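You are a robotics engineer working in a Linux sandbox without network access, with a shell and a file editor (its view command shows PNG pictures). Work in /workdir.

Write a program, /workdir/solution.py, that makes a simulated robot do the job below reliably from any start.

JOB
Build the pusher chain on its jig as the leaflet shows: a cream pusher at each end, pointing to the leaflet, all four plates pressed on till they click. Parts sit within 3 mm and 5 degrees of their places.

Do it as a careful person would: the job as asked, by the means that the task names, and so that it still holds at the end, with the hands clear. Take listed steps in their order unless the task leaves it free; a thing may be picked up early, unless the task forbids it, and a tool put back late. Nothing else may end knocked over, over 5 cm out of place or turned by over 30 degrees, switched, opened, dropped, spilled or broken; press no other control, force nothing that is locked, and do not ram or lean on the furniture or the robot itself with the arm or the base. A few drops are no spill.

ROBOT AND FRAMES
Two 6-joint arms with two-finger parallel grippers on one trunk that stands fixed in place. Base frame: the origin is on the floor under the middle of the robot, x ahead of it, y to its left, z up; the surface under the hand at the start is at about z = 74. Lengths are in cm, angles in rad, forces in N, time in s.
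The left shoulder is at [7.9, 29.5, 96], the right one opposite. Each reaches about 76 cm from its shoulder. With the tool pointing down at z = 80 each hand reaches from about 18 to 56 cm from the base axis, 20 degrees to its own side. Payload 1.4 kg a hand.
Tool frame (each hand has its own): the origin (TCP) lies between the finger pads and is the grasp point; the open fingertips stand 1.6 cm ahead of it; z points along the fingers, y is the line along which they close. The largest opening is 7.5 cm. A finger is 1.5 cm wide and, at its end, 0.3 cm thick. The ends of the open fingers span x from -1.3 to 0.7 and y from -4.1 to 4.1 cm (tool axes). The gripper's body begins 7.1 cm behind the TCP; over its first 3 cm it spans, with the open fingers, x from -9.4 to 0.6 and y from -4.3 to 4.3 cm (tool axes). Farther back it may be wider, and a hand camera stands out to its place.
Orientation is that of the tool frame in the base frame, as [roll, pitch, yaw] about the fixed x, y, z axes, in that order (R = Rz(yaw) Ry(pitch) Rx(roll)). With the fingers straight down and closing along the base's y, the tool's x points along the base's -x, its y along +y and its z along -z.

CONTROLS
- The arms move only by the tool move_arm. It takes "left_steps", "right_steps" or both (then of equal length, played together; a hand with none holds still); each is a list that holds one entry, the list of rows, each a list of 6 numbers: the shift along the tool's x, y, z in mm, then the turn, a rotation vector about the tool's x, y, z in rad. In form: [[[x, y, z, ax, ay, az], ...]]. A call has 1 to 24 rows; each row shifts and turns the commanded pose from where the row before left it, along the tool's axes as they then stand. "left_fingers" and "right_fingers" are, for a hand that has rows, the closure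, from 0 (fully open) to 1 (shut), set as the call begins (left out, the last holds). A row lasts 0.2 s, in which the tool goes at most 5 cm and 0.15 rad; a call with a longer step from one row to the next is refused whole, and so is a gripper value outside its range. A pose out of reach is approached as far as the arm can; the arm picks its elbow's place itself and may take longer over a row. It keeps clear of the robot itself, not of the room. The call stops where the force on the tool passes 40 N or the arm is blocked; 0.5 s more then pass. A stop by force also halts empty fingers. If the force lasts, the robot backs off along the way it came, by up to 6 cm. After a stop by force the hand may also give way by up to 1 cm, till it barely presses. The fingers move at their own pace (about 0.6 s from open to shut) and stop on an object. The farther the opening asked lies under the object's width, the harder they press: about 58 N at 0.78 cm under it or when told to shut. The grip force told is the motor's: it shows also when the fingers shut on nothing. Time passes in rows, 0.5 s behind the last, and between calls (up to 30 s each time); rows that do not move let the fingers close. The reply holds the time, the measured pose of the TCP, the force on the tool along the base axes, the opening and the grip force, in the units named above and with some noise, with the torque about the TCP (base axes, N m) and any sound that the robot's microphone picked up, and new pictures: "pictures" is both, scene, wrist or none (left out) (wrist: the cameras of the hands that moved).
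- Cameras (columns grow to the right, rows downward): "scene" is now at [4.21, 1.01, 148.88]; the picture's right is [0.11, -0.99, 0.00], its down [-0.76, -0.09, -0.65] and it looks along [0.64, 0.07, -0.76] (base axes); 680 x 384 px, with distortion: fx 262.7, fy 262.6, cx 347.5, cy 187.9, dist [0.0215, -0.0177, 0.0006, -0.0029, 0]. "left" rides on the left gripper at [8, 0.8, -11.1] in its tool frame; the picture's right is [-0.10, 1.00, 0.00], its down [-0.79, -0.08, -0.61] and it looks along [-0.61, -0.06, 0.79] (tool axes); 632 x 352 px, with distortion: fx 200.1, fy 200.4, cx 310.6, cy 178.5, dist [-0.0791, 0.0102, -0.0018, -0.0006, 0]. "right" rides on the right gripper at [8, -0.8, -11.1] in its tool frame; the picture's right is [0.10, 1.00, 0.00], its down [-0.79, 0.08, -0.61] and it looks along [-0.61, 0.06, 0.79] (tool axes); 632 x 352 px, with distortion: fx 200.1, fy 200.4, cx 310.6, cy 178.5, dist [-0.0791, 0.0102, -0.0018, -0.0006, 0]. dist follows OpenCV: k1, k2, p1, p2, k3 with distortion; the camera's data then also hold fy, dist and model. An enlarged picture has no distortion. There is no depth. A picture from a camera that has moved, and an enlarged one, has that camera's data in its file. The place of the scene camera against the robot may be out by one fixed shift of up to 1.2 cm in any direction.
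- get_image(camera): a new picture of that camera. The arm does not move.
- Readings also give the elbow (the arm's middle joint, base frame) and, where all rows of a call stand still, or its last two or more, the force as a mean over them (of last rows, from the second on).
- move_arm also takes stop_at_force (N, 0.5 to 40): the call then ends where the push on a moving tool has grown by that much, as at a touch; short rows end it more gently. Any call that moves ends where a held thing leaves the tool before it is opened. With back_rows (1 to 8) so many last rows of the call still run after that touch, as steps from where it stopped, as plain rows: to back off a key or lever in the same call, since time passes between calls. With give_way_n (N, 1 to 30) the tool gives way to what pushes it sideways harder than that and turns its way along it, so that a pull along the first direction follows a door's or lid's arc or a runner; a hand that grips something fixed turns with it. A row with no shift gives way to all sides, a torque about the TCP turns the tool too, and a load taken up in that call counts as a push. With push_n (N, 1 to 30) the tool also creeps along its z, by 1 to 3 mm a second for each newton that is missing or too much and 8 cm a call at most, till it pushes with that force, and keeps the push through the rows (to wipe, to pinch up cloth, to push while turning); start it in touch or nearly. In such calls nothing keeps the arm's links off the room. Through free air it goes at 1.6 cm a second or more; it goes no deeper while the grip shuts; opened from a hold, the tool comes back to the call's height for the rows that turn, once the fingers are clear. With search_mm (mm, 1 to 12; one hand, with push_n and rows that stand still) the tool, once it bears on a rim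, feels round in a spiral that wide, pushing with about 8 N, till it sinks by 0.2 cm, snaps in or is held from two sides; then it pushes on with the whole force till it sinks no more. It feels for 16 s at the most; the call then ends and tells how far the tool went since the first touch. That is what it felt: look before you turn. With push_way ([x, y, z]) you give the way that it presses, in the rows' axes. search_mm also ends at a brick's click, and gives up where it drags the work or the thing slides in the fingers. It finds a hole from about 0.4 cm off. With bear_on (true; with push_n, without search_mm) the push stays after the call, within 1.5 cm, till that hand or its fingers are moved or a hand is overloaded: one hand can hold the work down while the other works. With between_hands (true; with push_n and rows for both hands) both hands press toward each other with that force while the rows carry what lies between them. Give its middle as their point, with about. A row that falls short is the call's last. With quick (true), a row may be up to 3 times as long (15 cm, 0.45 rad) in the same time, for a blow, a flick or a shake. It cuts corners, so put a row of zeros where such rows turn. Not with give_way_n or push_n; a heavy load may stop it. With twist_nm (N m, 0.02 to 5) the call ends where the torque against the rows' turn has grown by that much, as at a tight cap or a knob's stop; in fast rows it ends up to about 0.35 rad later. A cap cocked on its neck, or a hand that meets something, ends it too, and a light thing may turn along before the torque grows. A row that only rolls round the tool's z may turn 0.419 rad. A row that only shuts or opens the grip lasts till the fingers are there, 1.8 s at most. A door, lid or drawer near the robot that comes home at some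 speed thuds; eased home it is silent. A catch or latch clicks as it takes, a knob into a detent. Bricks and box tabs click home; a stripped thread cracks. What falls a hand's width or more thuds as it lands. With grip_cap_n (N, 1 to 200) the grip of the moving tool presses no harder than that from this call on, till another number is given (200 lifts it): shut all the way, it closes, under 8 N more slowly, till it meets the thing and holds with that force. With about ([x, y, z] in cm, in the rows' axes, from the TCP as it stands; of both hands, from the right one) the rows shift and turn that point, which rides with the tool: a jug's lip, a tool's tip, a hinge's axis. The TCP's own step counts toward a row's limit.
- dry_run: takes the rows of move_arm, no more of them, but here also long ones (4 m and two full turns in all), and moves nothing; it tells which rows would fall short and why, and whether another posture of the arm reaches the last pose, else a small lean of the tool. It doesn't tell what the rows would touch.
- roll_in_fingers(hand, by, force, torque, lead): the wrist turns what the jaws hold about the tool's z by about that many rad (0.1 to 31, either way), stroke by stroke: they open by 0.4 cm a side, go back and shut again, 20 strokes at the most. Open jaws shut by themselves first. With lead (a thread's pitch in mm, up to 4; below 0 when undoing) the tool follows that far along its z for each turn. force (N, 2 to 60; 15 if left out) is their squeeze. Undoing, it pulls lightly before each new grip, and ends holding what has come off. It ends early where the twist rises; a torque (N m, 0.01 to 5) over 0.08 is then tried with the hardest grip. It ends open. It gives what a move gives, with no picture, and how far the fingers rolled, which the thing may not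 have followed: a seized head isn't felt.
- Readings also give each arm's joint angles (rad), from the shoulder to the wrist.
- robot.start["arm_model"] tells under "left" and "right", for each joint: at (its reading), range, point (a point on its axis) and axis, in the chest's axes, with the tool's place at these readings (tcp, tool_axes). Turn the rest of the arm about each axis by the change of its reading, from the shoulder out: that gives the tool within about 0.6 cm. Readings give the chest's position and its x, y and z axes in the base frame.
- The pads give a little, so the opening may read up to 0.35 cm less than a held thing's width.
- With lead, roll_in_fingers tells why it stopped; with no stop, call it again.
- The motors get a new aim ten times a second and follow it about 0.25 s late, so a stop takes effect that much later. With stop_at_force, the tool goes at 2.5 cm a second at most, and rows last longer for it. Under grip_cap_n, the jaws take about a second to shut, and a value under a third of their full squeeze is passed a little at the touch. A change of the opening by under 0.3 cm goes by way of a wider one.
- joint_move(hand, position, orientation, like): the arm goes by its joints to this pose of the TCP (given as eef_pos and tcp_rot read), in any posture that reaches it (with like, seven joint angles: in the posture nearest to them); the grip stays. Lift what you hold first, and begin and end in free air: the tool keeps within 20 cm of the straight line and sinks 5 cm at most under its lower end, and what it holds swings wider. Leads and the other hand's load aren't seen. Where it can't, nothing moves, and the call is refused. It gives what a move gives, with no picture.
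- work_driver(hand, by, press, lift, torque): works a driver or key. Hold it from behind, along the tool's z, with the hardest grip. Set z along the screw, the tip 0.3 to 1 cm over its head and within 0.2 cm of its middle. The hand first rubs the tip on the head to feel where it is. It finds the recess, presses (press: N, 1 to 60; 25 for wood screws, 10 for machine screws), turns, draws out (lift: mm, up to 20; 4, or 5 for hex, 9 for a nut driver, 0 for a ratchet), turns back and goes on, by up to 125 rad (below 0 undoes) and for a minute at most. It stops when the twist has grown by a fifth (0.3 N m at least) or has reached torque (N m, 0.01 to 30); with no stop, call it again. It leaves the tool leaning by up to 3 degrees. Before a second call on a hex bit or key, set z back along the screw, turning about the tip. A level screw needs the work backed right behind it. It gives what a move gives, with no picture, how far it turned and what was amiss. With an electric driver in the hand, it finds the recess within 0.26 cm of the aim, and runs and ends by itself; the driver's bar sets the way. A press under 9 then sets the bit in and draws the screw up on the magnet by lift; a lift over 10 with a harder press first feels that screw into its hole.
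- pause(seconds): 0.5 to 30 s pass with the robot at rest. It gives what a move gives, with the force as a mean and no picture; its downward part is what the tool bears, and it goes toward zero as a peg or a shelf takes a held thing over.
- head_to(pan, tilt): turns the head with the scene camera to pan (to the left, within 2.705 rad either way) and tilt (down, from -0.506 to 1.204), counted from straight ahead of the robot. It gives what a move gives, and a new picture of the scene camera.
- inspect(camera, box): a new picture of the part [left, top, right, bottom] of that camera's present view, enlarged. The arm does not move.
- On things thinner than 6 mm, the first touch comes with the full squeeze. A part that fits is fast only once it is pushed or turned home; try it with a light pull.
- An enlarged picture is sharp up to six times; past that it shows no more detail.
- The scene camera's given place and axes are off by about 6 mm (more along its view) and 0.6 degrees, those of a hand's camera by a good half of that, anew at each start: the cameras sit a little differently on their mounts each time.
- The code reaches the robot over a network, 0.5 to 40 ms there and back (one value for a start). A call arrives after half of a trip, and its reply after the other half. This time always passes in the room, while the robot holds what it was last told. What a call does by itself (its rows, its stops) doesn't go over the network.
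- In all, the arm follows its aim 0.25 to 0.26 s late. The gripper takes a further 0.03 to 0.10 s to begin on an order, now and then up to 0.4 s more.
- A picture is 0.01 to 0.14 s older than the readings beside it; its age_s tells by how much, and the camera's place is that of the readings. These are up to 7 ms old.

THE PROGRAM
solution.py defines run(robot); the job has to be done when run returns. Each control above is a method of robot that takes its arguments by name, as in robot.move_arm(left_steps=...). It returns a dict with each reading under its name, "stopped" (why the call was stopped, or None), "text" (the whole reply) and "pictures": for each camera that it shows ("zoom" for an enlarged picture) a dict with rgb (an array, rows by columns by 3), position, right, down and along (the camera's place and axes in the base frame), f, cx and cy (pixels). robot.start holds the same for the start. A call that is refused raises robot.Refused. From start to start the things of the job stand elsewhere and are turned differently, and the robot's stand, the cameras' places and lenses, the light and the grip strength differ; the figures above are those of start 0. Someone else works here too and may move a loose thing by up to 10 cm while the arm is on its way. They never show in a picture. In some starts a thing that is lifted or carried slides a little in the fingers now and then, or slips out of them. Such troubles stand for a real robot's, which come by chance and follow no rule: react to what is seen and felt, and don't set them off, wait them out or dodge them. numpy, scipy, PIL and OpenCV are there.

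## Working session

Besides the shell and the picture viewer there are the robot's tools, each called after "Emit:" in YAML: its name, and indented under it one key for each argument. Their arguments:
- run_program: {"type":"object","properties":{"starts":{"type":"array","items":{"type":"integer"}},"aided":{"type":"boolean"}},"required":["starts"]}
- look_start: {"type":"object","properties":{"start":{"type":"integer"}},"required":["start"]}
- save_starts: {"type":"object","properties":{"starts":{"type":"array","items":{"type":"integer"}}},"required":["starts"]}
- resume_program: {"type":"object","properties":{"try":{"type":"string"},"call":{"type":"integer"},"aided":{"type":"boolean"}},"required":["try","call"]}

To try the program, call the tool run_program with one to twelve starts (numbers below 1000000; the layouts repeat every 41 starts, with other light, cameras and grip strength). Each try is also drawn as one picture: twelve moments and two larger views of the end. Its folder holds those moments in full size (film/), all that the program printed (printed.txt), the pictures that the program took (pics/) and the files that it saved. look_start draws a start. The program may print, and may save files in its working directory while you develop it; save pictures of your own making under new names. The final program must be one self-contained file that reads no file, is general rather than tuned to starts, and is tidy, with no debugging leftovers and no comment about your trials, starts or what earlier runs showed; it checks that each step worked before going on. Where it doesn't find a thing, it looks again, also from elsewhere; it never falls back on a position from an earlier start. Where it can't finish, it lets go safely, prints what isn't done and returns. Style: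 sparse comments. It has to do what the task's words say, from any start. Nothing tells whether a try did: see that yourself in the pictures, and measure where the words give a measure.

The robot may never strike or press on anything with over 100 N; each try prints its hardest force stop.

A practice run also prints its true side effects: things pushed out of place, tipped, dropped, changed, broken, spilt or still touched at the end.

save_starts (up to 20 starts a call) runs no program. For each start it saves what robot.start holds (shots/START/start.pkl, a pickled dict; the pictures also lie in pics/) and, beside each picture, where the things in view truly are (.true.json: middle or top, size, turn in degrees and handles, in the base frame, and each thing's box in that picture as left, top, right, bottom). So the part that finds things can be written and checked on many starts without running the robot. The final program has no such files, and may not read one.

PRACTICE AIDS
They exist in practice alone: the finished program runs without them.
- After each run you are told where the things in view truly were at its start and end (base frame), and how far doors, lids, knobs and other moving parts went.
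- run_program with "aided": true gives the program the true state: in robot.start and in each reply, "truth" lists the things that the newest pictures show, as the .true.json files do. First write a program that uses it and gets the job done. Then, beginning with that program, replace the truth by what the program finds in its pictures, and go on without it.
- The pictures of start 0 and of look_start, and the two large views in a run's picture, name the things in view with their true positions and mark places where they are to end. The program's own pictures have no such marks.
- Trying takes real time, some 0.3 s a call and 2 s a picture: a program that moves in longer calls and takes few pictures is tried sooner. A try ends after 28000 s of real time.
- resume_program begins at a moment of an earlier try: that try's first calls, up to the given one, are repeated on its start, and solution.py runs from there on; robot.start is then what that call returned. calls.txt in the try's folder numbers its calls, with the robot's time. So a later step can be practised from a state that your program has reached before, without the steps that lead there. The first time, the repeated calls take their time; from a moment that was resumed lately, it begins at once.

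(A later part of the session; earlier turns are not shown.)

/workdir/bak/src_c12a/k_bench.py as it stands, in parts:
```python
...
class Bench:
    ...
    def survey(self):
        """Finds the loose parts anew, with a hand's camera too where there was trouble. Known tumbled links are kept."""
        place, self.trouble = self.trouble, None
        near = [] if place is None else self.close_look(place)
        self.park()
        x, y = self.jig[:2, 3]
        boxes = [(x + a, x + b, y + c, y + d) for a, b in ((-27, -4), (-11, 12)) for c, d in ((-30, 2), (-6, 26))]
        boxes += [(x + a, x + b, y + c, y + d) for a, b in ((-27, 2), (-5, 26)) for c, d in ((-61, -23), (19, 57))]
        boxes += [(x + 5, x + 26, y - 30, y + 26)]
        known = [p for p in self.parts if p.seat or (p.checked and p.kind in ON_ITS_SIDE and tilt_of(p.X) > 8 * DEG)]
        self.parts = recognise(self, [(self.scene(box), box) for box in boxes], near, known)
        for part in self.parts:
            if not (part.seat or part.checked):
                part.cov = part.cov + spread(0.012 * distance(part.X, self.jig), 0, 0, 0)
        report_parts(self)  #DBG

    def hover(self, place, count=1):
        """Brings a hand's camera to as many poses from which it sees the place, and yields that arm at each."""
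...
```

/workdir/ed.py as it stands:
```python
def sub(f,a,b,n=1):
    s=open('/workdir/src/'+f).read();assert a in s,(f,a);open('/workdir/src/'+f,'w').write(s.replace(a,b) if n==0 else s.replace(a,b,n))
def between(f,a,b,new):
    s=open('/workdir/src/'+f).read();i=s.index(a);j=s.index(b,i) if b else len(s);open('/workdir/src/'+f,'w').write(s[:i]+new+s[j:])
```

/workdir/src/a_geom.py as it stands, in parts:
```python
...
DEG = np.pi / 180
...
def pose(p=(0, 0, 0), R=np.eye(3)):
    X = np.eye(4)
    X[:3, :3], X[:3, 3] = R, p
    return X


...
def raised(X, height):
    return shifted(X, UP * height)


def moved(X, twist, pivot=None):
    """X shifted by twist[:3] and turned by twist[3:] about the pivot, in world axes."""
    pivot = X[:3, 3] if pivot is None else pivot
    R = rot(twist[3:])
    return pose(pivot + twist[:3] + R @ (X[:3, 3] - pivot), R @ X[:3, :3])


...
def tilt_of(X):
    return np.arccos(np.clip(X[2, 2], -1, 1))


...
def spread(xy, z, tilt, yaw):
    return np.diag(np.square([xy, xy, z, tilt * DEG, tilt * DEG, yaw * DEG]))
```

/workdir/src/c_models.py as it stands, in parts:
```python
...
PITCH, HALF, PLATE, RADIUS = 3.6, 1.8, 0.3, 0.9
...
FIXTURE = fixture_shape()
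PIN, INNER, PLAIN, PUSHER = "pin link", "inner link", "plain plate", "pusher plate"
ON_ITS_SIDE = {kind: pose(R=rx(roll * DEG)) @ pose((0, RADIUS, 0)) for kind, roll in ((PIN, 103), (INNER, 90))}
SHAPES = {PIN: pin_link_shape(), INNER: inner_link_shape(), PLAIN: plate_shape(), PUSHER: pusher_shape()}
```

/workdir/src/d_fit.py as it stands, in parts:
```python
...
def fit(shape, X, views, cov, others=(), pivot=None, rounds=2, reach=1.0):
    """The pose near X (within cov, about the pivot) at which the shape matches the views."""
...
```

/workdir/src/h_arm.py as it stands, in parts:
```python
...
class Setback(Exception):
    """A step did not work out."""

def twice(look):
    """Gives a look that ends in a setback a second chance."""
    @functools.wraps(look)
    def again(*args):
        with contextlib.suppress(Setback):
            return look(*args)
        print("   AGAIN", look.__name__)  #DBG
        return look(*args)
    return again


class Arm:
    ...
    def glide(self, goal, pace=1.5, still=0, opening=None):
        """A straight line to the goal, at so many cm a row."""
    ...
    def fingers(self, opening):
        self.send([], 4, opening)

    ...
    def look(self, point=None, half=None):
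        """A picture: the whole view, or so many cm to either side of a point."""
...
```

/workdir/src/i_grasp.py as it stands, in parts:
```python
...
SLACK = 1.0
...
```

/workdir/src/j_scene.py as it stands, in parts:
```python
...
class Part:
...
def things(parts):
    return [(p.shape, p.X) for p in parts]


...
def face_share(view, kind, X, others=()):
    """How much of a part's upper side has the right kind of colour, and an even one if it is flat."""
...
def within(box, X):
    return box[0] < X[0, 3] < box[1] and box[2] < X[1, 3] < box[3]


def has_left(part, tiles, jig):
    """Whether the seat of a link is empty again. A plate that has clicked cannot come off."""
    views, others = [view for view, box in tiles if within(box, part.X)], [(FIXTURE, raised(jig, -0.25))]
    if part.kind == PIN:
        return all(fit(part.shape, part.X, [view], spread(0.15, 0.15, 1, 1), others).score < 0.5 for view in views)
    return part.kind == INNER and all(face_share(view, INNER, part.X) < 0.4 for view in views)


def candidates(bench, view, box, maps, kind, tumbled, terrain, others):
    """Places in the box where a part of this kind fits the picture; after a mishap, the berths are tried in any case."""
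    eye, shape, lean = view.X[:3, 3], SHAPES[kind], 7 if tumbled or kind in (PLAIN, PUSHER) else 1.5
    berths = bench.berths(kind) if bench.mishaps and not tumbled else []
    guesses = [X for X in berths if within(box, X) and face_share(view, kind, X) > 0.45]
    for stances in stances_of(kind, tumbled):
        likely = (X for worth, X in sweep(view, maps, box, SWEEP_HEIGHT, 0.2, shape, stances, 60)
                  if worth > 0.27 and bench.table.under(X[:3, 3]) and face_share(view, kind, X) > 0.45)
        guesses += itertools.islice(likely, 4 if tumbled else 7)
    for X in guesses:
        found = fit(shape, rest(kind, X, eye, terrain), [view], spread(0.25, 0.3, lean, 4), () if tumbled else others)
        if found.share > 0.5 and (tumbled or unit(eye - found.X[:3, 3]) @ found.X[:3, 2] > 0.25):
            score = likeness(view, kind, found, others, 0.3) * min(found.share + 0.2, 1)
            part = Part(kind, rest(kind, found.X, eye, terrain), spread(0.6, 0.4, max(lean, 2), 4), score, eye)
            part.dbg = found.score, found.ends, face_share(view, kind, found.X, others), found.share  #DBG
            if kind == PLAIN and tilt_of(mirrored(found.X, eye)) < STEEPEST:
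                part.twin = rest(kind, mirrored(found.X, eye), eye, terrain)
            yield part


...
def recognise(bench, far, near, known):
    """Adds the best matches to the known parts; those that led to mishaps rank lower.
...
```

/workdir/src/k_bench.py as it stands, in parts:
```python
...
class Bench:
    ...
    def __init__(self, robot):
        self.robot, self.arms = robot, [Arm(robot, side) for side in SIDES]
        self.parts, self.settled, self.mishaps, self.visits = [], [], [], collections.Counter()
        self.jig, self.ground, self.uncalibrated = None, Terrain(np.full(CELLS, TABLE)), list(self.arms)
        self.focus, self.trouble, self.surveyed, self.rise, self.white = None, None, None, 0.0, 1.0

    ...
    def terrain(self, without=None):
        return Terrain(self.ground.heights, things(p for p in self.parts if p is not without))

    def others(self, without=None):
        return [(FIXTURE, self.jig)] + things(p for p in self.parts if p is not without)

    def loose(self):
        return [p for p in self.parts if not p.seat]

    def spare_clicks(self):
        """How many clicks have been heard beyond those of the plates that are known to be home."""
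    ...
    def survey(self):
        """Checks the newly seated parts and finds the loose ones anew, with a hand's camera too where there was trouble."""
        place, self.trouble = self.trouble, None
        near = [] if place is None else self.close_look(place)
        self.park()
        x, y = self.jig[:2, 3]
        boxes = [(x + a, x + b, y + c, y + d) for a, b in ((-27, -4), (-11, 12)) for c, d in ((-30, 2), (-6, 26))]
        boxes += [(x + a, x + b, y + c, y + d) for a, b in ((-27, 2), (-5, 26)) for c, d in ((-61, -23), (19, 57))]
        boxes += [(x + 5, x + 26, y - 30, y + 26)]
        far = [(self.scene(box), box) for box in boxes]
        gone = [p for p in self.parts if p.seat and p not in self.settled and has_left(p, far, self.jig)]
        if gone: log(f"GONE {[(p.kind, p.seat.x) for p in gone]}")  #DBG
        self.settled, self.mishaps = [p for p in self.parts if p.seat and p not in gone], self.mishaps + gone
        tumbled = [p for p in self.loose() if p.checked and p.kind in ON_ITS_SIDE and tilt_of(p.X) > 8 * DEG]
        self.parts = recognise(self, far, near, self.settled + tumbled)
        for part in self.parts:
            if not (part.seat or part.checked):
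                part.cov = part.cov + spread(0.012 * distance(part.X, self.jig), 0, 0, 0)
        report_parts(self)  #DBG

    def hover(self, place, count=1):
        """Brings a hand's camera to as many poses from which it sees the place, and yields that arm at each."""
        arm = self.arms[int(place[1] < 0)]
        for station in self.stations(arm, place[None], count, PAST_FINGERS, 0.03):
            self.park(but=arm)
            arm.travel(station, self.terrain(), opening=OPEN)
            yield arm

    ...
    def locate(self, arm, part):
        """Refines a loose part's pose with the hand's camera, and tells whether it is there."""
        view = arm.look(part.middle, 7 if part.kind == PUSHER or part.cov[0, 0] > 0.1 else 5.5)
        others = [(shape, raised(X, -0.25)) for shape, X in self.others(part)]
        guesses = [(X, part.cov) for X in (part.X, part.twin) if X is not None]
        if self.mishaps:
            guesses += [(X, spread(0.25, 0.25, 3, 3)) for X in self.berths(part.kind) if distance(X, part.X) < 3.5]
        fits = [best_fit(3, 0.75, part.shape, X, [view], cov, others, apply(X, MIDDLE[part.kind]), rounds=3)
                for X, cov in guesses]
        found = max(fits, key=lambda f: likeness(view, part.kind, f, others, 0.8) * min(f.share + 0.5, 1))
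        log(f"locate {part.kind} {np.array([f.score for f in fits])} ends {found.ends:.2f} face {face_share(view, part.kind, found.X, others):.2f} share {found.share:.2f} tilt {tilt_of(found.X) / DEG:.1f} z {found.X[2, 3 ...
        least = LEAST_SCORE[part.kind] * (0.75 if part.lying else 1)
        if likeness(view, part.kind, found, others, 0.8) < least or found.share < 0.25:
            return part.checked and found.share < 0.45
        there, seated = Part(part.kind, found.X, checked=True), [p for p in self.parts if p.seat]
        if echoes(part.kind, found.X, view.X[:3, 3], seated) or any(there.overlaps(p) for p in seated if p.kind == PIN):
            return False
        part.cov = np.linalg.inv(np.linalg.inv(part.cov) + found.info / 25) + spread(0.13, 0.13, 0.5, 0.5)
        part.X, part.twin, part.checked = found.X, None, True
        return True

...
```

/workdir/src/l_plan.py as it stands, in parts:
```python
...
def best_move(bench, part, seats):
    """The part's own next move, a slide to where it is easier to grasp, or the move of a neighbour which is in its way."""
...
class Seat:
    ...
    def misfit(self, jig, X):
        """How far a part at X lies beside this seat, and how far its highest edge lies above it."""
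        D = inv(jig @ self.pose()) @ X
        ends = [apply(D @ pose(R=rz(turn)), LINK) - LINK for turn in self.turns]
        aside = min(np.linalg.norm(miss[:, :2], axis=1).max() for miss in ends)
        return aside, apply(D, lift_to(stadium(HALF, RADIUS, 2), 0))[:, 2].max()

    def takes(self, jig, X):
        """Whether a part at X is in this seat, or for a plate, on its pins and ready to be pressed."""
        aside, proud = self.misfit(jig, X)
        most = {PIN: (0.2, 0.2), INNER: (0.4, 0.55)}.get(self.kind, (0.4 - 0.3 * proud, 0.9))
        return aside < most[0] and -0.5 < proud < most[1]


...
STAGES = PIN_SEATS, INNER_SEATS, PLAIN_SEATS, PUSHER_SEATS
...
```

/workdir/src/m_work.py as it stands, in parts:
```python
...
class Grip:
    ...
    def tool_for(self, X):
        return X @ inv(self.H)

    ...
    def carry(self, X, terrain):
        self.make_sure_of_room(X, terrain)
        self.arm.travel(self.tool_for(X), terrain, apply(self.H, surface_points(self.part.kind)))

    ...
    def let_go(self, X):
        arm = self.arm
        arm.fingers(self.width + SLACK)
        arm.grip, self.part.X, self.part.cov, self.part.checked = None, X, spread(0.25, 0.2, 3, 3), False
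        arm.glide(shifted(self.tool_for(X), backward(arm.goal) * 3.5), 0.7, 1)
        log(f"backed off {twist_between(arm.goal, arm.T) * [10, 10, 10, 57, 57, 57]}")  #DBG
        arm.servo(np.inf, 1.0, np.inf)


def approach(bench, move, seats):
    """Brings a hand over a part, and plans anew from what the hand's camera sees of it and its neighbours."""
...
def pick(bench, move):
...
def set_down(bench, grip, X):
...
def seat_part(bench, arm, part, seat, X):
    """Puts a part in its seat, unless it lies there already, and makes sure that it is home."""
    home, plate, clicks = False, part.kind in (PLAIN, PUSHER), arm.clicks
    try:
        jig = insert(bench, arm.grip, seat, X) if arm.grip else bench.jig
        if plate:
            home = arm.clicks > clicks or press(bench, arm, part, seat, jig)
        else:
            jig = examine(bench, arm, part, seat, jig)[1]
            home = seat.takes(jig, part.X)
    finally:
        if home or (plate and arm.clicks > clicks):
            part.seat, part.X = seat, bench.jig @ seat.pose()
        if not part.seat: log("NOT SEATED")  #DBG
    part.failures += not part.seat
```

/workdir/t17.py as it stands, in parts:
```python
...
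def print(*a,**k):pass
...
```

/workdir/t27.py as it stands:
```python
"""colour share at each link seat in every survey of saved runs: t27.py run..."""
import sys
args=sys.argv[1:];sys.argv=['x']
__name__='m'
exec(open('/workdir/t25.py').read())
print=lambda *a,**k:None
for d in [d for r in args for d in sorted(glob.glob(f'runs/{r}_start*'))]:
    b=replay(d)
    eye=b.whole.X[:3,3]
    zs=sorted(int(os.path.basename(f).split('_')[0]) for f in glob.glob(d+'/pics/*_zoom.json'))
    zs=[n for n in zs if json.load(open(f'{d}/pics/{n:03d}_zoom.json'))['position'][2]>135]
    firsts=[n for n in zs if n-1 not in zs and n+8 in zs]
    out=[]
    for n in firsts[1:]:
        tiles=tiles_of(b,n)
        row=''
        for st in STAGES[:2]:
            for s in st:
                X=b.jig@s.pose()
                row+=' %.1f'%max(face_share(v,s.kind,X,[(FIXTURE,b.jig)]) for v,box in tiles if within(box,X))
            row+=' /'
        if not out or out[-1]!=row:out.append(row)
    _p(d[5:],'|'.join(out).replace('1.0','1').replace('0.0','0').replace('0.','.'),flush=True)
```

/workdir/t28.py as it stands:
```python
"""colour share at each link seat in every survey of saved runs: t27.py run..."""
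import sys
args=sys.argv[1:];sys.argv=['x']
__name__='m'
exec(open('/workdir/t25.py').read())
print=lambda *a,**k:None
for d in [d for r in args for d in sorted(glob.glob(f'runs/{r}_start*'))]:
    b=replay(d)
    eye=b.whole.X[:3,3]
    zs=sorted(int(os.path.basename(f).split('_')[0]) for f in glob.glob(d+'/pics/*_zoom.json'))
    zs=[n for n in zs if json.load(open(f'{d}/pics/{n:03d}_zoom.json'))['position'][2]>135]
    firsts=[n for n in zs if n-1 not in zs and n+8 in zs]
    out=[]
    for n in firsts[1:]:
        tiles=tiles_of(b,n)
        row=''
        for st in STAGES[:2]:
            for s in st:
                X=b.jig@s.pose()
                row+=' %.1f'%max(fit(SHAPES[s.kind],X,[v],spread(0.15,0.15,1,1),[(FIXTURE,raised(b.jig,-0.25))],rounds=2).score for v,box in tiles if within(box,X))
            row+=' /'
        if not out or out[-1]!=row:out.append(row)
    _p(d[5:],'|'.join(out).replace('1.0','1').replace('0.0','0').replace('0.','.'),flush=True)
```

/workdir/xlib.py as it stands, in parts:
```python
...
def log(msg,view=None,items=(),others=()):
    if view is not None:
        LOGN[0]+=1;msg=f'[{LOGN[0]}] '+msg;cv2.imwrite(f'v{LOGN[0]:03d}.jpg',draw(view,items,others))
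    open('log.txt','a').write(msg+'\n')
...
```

View /tmp/m.png

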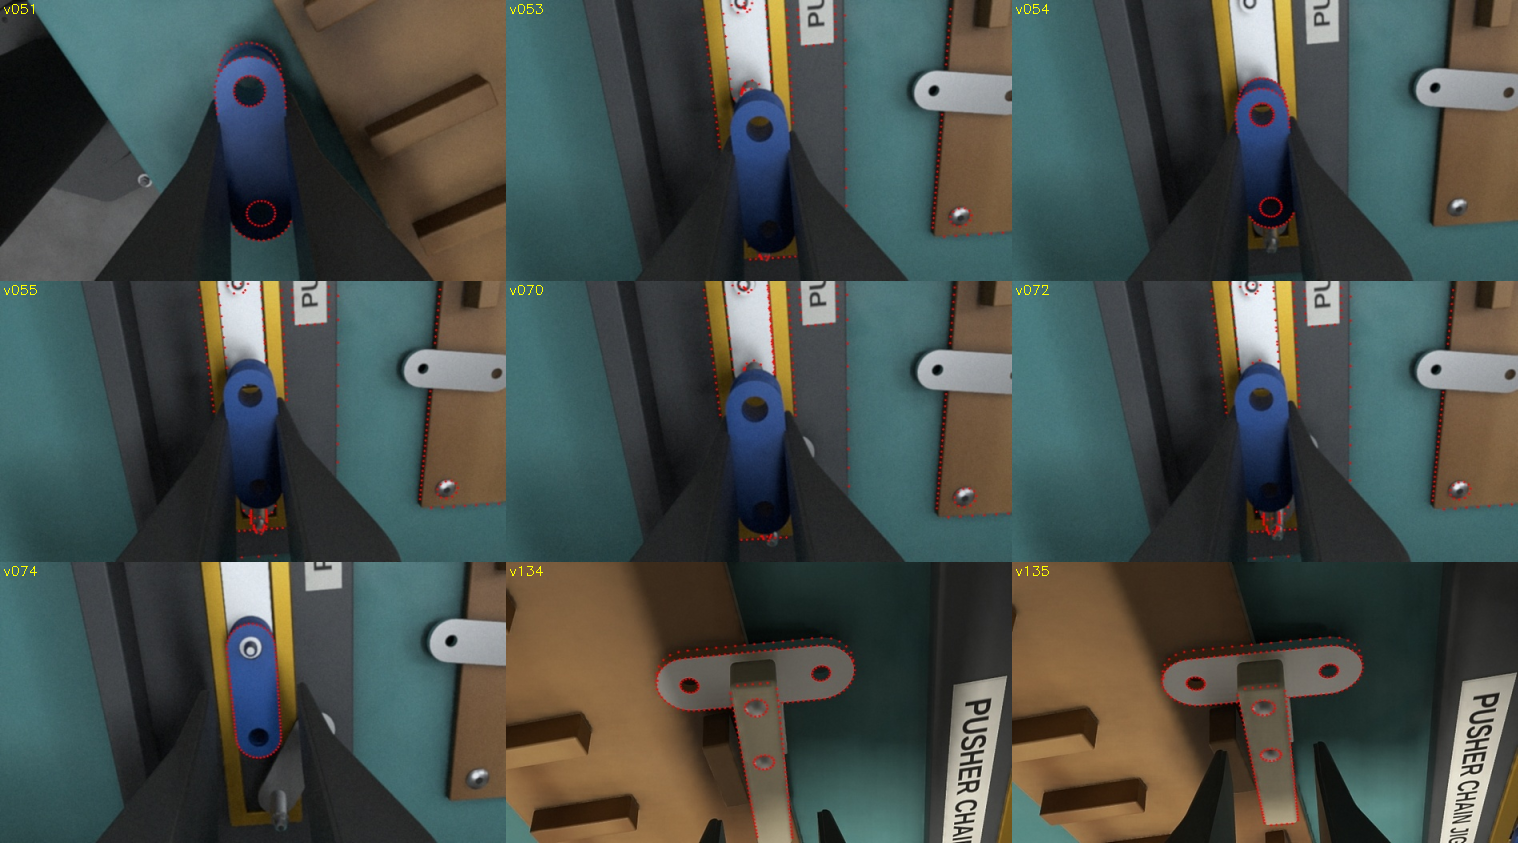

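```bash
cd /workdir && cat xlib.py; ls x*.py; grep -n "class Seat" -A32 src/*.py | cut -d- -f3- | head -50; sed -n '/^def astray/,$p' src/l_plan.py
```

```text
import os
LOGN=[0];TRUTH={}
def draw(view,items,others=()):
    im=view.rgb[:,:,::-1].copy()
    for shape,X in items:
        rows=shape.visible(apply(inv(X),view.X[:3,3]));P=apply(X,rows[:,:3]);P=P[view.shows(P,others)]
        for u in view.project(P): cv2.circle(im,tuple(np.rint(u*8).astype(int)),6,(0,0,255),-1,cv2.LINE_AA,3)
    return im
def log(msg,view=None,items=(),others=()):
    if view is not None:
        LOGN[0]+=1;msg=f'[{LOGN[0]}] '+msg;cv2.imwrite(f'v{LOGN[0]:03d}.jpg',draw(view,items,others))
    open('log.txt','a').write(msg+'\n')
def print(*a,**k):
    log(' '.join(str(x) for x in a))
def report_parts(b):
    for p in b.parts:
        if not p.seat: log(f'  part {p.kind} {p.X[:3,3]} tilt {tilt_of(p.X)/DEG:.0f} score {p.score:.2f}')
np.set_printoptions(precision=2)
def state(grip,jig,seat,turn,tag):
    D=inv(jig@seat.pose(None,0))@grip.X@pose(R=rz(turn));a=grip.arm
    log(f'  {tag}: at {D[:3,3]*10} rot {rotvec(D[:3,:3])/DEG} F {a.force} gap {a.gap}')
_run=run
def run(robot):
    try:_run(robot)
    except Exception:
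        import traceback;log('CRASH '+traceback.format_exc());raise
xlib.py
src/l_plan.py:135:class Seat:
    """A place in the chain, in the jig's frame. A part coming down may first touch at entry and is let go at release."""

    def __init__(self, kind, x, z, entry, release):
        self.kind, self.x, self.z, self.entry, self.release = kind, x, z, entry, release
        self.turns = (0,) if kind == PUSHER else (0, np.pi)

    def pose(self, z=None, turn=0):
        return pose([self.x, 0, self.z if z is None else z], rz(turn))

    def misfit(self, jig, X):
        """How far a part at X lies beside this seat, and how far its highest edge lies above it."""
        D = inv(jig @ self.pose()) @ X
        ends = [apply(D @ pose(R=rz(turn)), LINK) - LINK for turn in self.turns]
        aside = min(np.linalg.norm(miss[:, :2], axis=1).max() for miss in ends)
        return aside, apply(D, lift_to(stadium(HALF, RADIUS, 2), 0))[:, 2].max()

    def takes(self, jig, X):
        """Whether a part at X is in this seat, or for a plate, on its pins and ready to be pressed."""
        aside, proud = self.misfit(jig, X)
        most = {PIN: (0.2, 0.2), INNER: (0.4, 0.55)}.get(self.kind, (0.4 - 0.3 * proud, 0.9))
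        return aside < most[0] and -0.5 < proud < most[1]


PIN_SEATS = [Seat(PIN, x, FLOOR, FRAME, FLOOR) for x in POCKETS]
INNER_SEATS = [Seat(INNER, x + PITCH, FLOOR + PLATE, FLOOR + PIN_TOP, FLOOR + PLATE) for x in POCKETS]
PLAIN_SEATS = [Seat(PLAIN, x, FLOOR + SHOULDER, FLOOR + PIN_TOP, FLOOR + 2.42) for x in POCKETS[1:3]]
PUSHER_SEATS = [Seat(PUSHER, x, FLOOR + SHOULDER, FLOOR + PIN_TOP, FLOOR + 2.42) for x in POCKETS[::3]]
STAGES = PIN_SEATS, INNER_SEATS, PLAIN_SEATS, PUSHER_SEATS


def astray(bench, part):
    """Whether a part lies on its side, on the jig, or behind it, where the growing chain would bar the hand."""
def astray(bench, part):
    """Whether a part lies on its side, on the jig, or behind it, where the growing chain would bar the hand."""
    x, y, _ = apply(inv(bench.jig) @ part.X, surface_points(part.kind)).T
    return part.lying or (((x > BASE[0] - 0.5) & (x < BASE[1] + 0.5) & (y > BASE[2] + 0.5)) | behind(x, y)).any()
```

```bash
cd /workdir && python - <<'E'
s=open('t28.py').read()
a=s.index("        for st in STAGES[:2]:");b=s.index("        if not out or")
s=s[:a]+'''        for s in STAGES[0]:
            X=b.jig@s.pose()
            f=max((fit(SHAPES[s.kind],X,[v],spread(0.2,0.2,2,2),[(FIXTURE,raised(b.jig,-0.25))],rounds=2) for v,box in tiles if within(box,X)),key=lambda f:f.score)
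            row+=' %.2f/%.0f/%.1f'%(f.score,s.misfit(b.jig,f.X)[0]*10,f.share)
        if max(face_share(v,INNER,b.jig@s.pose(),[]) for s in STAGES[1][1:2] for v,box in tiles if within(box,b.jig@s.pose()))>.5:break
'''+s[b:]
s=s.replace("firsts[1:]","firsts[1:]").replace(".replace('1.0','1').replace('0.0','0').replace('0.','.')",".replace('0.','.')")
open('t29.py','w').write(s)
E
timeout 560 python t29.py 031 030
```

```text
031_start287  .30/1/1.0 .30/1/1.0 .32/1/.9 .30/1/.9| .31/1/1.0 .30/1/1.0 .31/1/.9 .30/1/.9| .80/1/1.0 .82/1/1.0 .81/1/.9 .81/1/1.0
031_start288  .23/1/1.0 .23/1/1.0 .29/1/.8 .24/1/1.0| .25/1/1.0 .23/1/1.0 .23/1/.9 .27/1/1.0| .84/1/1.0 .82/1/1.0 .81/1/.9 .86/1/.9
031_start289  .30/2/1.0 .32/1/1.0 .33/1/.8 .22/1/1.0| .31/2/1.0 .32/1/1.0 .34/2/.8 .22/2/1.0| .83/0/.9 .83/1/1.0 .81/1/1.0 .82/2/1.0Traceback (most recent call last):
  File "/workdir/t29.py", line 15, in <module>
    tiles=tiles_of(b,n)
  File "<string>", line 25, in tiles_of
  File "/workdir/src/k_bench.py", line 71, in scene
    picture = self.robot.inspect(camera="scene", box=[int(v) for v in (*uv.min(0), *uv.max(0))])["pictures"]["zoom"]
              ~~~~~~~~~~~~~~~~~~^^^^^^^^^^^^^^^^^^^^^^^^^^^^^^^^^^^^^^^^^^^^^^^^^^^^^^^^^^^^^^^^
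  File "<string>", line 17, in inspect
  File "<string>", line 7, in pic
FileNotFoundError: [Errno 2] No such file or directory: 'runs/031_start291/pics/112_zoom.json'
```

```bash
cd /workdir && ls runs/031_start291/pics | sed -n 60,110p | tr '\n' ' '; df -h . | tail -1; sed -i 's/if n-1 not in zs and n+8 in zs\]/if n-1 not in zs and all(n+i in zs for i in range(9))]/' t29.py; timeout 560 python t29.py 031 030
```

```text
073_right.png 077_right.json 077_right.png 079_right.json 079_right.png 085_right.json 085_right.png 088_right.json 088_right.png 092_right.json 092_right.png 097_right.json 097_right.png 102_right.json 102_right.png 105_zoom.json 105_zoom.png 106_zoom.json 106_zoom.png 107_zoom.json 107_zoom.png 108_zoom.json 108_zoom.png 109_zoom.json 109_zoom.png 110_zoom.json 110_zoom.png 111_zoom.json 111_zoom.png 113_zoom.json 113_zoom.png 114_zoom.json 114_zoom.png 118_zoom.json 118_zoom.png 123_zoom.json 123_zoom.png 131_zoom.json 131_zoom.png 134_zoom.json 134_zoom.png 139_zoom.json 139_zoom.png 163_zoom.json 163_zoom.png 165_zoom.json 165_zoom.png 169_zoom.json 169_zoom.png 182_zoom.json 182_zoom.png /dev/vda        252G   17G   65G  21% /
031_start287  .30/1/1.0 .30/1/1.0 .31/1/.9 .30/1/.9| .80/1/1.0 .82/1/1.0 .81/1/.9 .81/1/1.0
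031_start288  .25/1/1.0 .24/1/1.0 .23/1/.9 .27/1/1.0| .84/1/1.0 .84/1/1.0 .81/1/.9 .86/1/.9
031_start289  .32/2/1.0 .31/2/1.0 .33/2/.8 .20/0/1.0| .83/0/.9 .83/1/1.0 .81/1/.8 .82/2/1.0
031_start291  .84/1/1.0 .84/1/1.0 .84/1/.9 .82/1/1.0| .84/1/1.0 .85/1/1.0 .84/1/.9 .82/1/1.0
031_start292  .25/1/1.0 .23/1/1.0 .30/3/.9 .27/1/1.0| .28/1/.9 .27/1/.9 .29/1/1.0 .28/1/1.0| .83/0/.9 .83/1/1.0 .83/1/1.0 .84/1/1.0
031_start293  .32/1/.9 .21/1/.9 .33/1/.9 .31/1/1.0| .79/1/1.0 .82/1/1.0 .81/1/1.0 .79/1/1.0| .41/2/.9 .81/0/.9 .81/1/1.0 .79/1/1.0| .37/2/.9 .66/1/1.0 .70/1/.9 .47/1/1.0| .39/1/.9 .63/1/1.0 .65/1/.9 .48/1/1.0
031_start295  .32/1/1.0 .32/1/1.0 .34/1/.9 .31/1/1.0| .84/0/.9 .82/1/.9 .86/1/.8 .86/1/.9
031_start297  .31/2/1.0 .30/1/.9 .35/1/.7 .30/1/1.0| .84/0/.9 .84/1/1.0 .85/1/1.0 .84/1/1.0
031_start298  .25/1/.9 .31/1/.9 .25/1/.9 .31/1/.9| .84/1/1.0 .83/1/1.0 .85/1/1.0 .85/1/.9
031_start305  .32/4/1.0 .29/3/.9 .32/1/1.0 .19/1/.9| .84/1/1.0 .84/1/1.0 .85/1/.9 .87/1/.9
031_start308  .25/1/1.0 .28/1/1.0 .28/1/1.0 .27/1/1.0| .84/1/1.0 .83/1/1.0 .85/1/.8 .86/1/1.0| .84/1/1.0 .83/1/1.0 .85/1/.8 .87/1/1.0
031_start339  .27/1/.9 .33/1/.9 .26/1/.9 .33/1/.9| .78/1/1.0 .79/1/1.0 .81/1/1.0 .84/0/.9
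030_start290  .31/2/.9 .31/1/1.0 .30/1/1.0 .28/3/.9| .84/1/.9 .85/1/.9 .84/1/1.0 .83/2/1.0
030_start294  .31/3/.9 .28/1/1.0 .22/2/1.0 .18/1/1.0| .84/1/1.0 .80/1/1.0 .23/2/.9 .22/1/1.0| .84/1/1.0 .81/1/1.0 .80/1/1.0 .83/1/1.0
030_start296  .25/1/1.0 .28/1/1.0 .21/2/.9 .24/1/1.0| .84/1/1.0 .82/1/1.0 .85/1/1.0 .85/1/1.0| .65/1/1.0 .68/1/1.0 .70/1/.9 .51/1/1.0
030_start298  .26/1/.9 .32/1/.9 .25/1/.9 .32/1/.9| .80/1/1.0 .81/2/1.0 .83/1/1.0 .84/0/.9
030_start299  .32/1/.9 .33/1/1.0 .27/1/.8 .31/1/1.0| .85/0/.9 .79/1/.9 .79/1/1.0 .83/1/1.0
030_start300  .25/2/.9 .30/1/.9 .34/1/.8 .31/1/1.0| .81/0/.9 .84/1/.9 .87/1/1.0 .82/1/1.0
030_start301  .23/3/1.0 .30/2/.9 .27/1/1.0 .25/2/1.0| .81/1/1.0 .85/1/1.0 .82/1/1.0 .83/1/1.0| .81/1/1.0 .85/1/1.0 .68/1/1.0 .48/1/1.0
030_start302  .31/1/.9 .24/2/.9 .31/1/.9 .31/1/.9| .84/1/1.0 .83/1/1.0 .83/1/.9 .79/1/1.0
030_start303  .28/2/1.0 .29/2/1.0 .28/1/.9 .24/1/1.0| .79/1/1.0 .81/1/1.0 .82/1/.9 .83/1/1.0
030_start304  .27/0/1.0 .24/2/1.0 .28/1/.9 .25/1/.9| .26/1/1.0 .26/1/.9 .26/1/.9 .25/1/.9| .83/1/1.0 .81/1/1.0 .83/1/.9 .84/0/.9
030_start306  .22/1/1.0 .24/1/.9 .28/1/1.0 .26/2/1.0| .87/0/.9 .85/1/.9 .84/1/.8 .85/1/1.0
030_start307  .29/1/1.0 .29/1/1.0 .30/2/1.0 .28/2/1.0| .80/1/1.0 .81/1/1.0 .83/1/1.0 .82/1/.9| .79/1/1.0 .81/1/1.0 .83/1/1.0 .81/1/.9
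```

```bash
cd /workdir && cat > /tmp/e.py <<'E'
from ed import *
between('k_bench.py','''        gone = [p for p in self.parts if p.seat and p not in self.settled''','''        for part in self.parts:
            if not (part.seat or part.checked):''','''        known = [p for p in self.parts if p.seat or (p.checked and p.kind in ON_ITS_SIDE and tilt_of(p.X) > 8 * DEG)]
        self.parts = recognise(self, far, near, known)
        gone = [p for p in known if p.seat and self.has_left(p, far)]
        if gone:
            log(f"GONE {[(p.kind, p.seat.x) for p in gone]}")  #DBG
            self.mishaps += gone
            self.parts = recognise(self, far, near, [p for p in known if p not in gone])
''')
sub('k_bench.py','''        """Checks the newly seated parts and finds the loose ones anew, with a hand's camera too where there was trouble."""''',
'''        """Checks the seated parts and finds the loose ones anew, with a hand's camera too where there was trouble."""''')
sub('k_bench.py','self.parts, self.settled, self.mishaps, self.visits = [], [], [], collections.Counter()','self.parts, self.mishaps, self.visits = [], [], collections.Counter()')
between('j_scene.py','def has_left(','def candidates(','')
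sub('k_bench.py','''    def hover(self''','''    def has_left(self, part, tiles):
        """Whether a link that no later part holds down is out of its seat again. A plate that has clicked stays on."""
        above = [p for p in self.parts if p.seat and p.seat.z > part.seat.z and abs(p.seat.x - part.seat.x) < 1.5 * PITCH]
        if above or part.kind in (PLAIN, PUSHER):
            return False
        views, others = [view for view, box in tiles if within(box, part.X)], self.sunken(part)
        if part.kind == INNER:
            return all(face_share(view, INNER, part.X, others) < 0.35 for view in views)
        fits = [fit(part.shape, part.X, [view], spread(0.2, 0.2, 2, 2), others) for view in views]
        log(f"  seat {part.seat.x} {np.array([(f.score, f.share) for f in fits]).ravel()}")  #DBG
        return all(found.score < 0.55 and found.share > 0.5 for found in fits)

    def hover(self''')
sub('k_bench.py','''    def loose(self):''','''    def sunken(self, without):
        """What may hide a part, set a little low so that it does not hide what rests on it."""
        return [(shape, raised(X, -0.25)) for shape, X in self.others(without)]

    def loose(self):''')
sub('k_bench.py','''        others = [(shape, raised(X, -0.25)) for shape, X in self.others(part)]
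        guesses = [(X, part.cov) for X in (part.X, part.twin) if X is not None]
''','''        others, guesses = self.sunken(part), [(X, part.cov) for X in (part.X, part.twin) if X is not None]
''')
sub('k_bench.py','''    def others(self, without=None):
        return [(FIXTURE, self.jig)] + things(p for p in self.parts if p is not without)

    def sunken(self, without):
        """What may hide a part, set a little low so that it does not hide what rests on it."""
        return [(shape, raised(X, -0.25)) for shape, X in self.others(without)]
''','''    def others(self, part):
        """What may hide the part, set a little low so that nothing hides what rests on it."""
        return [(shape, raised(X, -0.25)) for shape, X in [(FIXTURE, self.jig), *things(p for p in self.parts if p is not part)]]
''')
sub('k_bench.py','self.sunken(','self.others(',0)
sub('m_work.py','''        arm.fingers(self.width + SLACK)
        arm.grip, self.part.X''','''        twice(arm.fingers)(self.width + SLACK)
        arm.grip, self.part.X''')
sub('h_arm.py','''def twice(look):
    """Gives a look that ends in a setback a second chance."""
    @functools.wraps(look)
    def again(*args):
        with contextlib.suppress(Setback):
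            return look(*args)
        print("   AGAIN", look.__name__)  #DBG
        return look(*args)''','''def twice(action):
    """Gives an action that ends in a setback a second chance."""
    @functools.wraps(action)
    def again(*args):
        with contextlib.suppress(Setback):
            return action(*args)
        print("   AGAIN", action.__name__)  #DBG
        return action(*args)''')
sub('m_work.py','''            home = seat.takes(jig, part.X)
''','''            home = seat.takes(jig, part.X)
            if not home:
                raise Setback(f"the {part.kind} has not gone down into its place")
''')
E
grep -n "\.others(" src/*.py; PYTHONPATH=. python /tmp/e.py; grep -n "\.others(" src/*.py t*.py | cut -c1-140; sed -n 1,50p src/k_bench.py
```

```text
src/k_bench.py:192:        others = [(shape, raised(X, -0.25)) for shape, X in self.others(part)]
src/k_bench.py:123:        views, others = [view for view, box in tiles if within(box, part.X)], self.others(part)
src/k_bench.py:207:        others, guesses = self.others(part), [(X, part.cov) for X in (part.X, part.twin) if X is not None]


# ---------------------------------------------------------------- what is known of the bench

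SEEN_TILT = 0.56 * DEG
PAST_FINGERS = np.array([-0.25, 0, 0.97])


class Bench:
    """The jig, the table and the parts. The jig is the anchor: both arms are calibrated against it."""

    def __init__(self, robot):
        self.robot, self.arms = robot, [Arm(robot, side) for side in SIDES]
        self.parts, self.mishaps, self.visits = [], [], collections.Counter()
        self.jig, self.ground, self.uncalibrated = None, Terrain(np.full(CELLS, TABLE)), list(self.arms)
        self.focus, self.trouble, self.surveyed, self.rise, self.white = None, None, None, 0.0, 1.0

    def prepare(self):
        """Finds the jig and calibrates the arms, as far as that has not been done."""
        if self.jig is None:
            self.find_jig()
        if self.uncalibrated:
            self.survey()
        while self.uncalibrated:
            self.calibrate(self.uncalibrated[0])
            self.uncalibrated.pop(0)

    def terrain(self, without=None):
        return Terrain(self.ground.heights, things(p for p in self.parts if p is not without))

    def others(self, part):
        """What may hide the part, set a little low so that nothing hides what rests on it."""
        return [(shape, raised(X, -0.25)) for shape, X in [(FIXTURE, self.jig), *things(p for p in self.parts if p is not part)]]

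    def loose(self):
        return [p for p in self.parts if not p.seat]

    def spare_clicks(self):
        """How many clicks have been heard beyond those of the plates that are known to be home."""
        return sum(arm.clicks for arm in self.arms) - sum(p.kind in (PLAIN, PUSHER) for p in self.parts if p.seat)

    def neighbours(self, part):
        return [p for p in self.loose() if p is not part and np.linalg.norm(p.middle - part.middle) < 7.5]

    def open_seats(self, stage):
        return [seat for seat in stage if not any(p.seat is seat for p in self.parts)]

    def stage(self):
        return next(filter(self.open_seats, STAGES), None)
```

```bash
cd /workdir && cat build.py && cat xlib.py > xsab.py && cat >> xsab.py <<'E'
_step=step;SAB={}
def step(bench,seats):
    if not SAB:
        r=np.random.default_rng(int(abs(bench.jig[0,3]*1e4)));SAB.update(r=r,mode=r.integers(3),done=False)
    r,mode=SAB['r'],SAB['mode']
    due=(seats[0].kind==INNER and len(seats)==4) if mode<2 else seats[0].kind==PLAIN
    if due and not SAB['done']:
        SAB['done']=True
        ps=[p for p in bench.parts if p.seat and p.kind==(PIN if mode<2 else INNER)];p=ps[r.integers(4)]
        seat,X=p.seat,p.X;p.seat=None;p.cov=spread(.2,.2,2,2)
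        try:
            move=approach(bench,best_move(bench,p,()),());grip=pick(bench,move);X0=p.X
            if mode<2:
                Y=moved(X0,np.r_[r.uniform(-1.5,1.5),r.uniform(-1.5,1.5),1.0,0,0,r.uniform(-.6,.6)])
                grip.carry(raised(Y,2),bench.terrain(p));grip.arm.glide(grip.tool_for(Y),.5,1);grip.let_go(Y)
            else:set_down(bench,grip,move.X)
            log(f'== SABOTAGE mode {mode} seat {seat.x}')
        finally:p.seat,p.X=seat,X
        bench.focus=Part(INNER,X)
        raise Setback('sabotage')
    return _step(bench,seats)
E
python build.py final && python lint.py; python build.py xsab.py
```

```text
"""build.py final | build.py exp.py [more.py]: concatenates src/*.py (+ experiment files) into solution.py"""
import sys,glob
out=''.join(open(f).read() for f in sorted(glob.glob('/workdir/src/*.py')))
if sys.argv[1:]==['final']:
    out=''.join(l for l in out.splitlines(True) if '#DBG' not in l)
else:
    out+='\nimport pickle,time\nnp.set_printoptions(precision=3,suppress=True,linewidth=220)\n'+''.join('\n'+open(f).read() for f in sys.argv[1:])
open('/workdir/solution.py','w').write(out);compile(out,'solution.py','exec');print(len(out.splitlines()),'lines')
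2140 lines
long []
prints ['print("Setback:", setback)', 'print("Not done: " + ", ".join(missing) if missing else "The chain is built, and']
2225 lines
```

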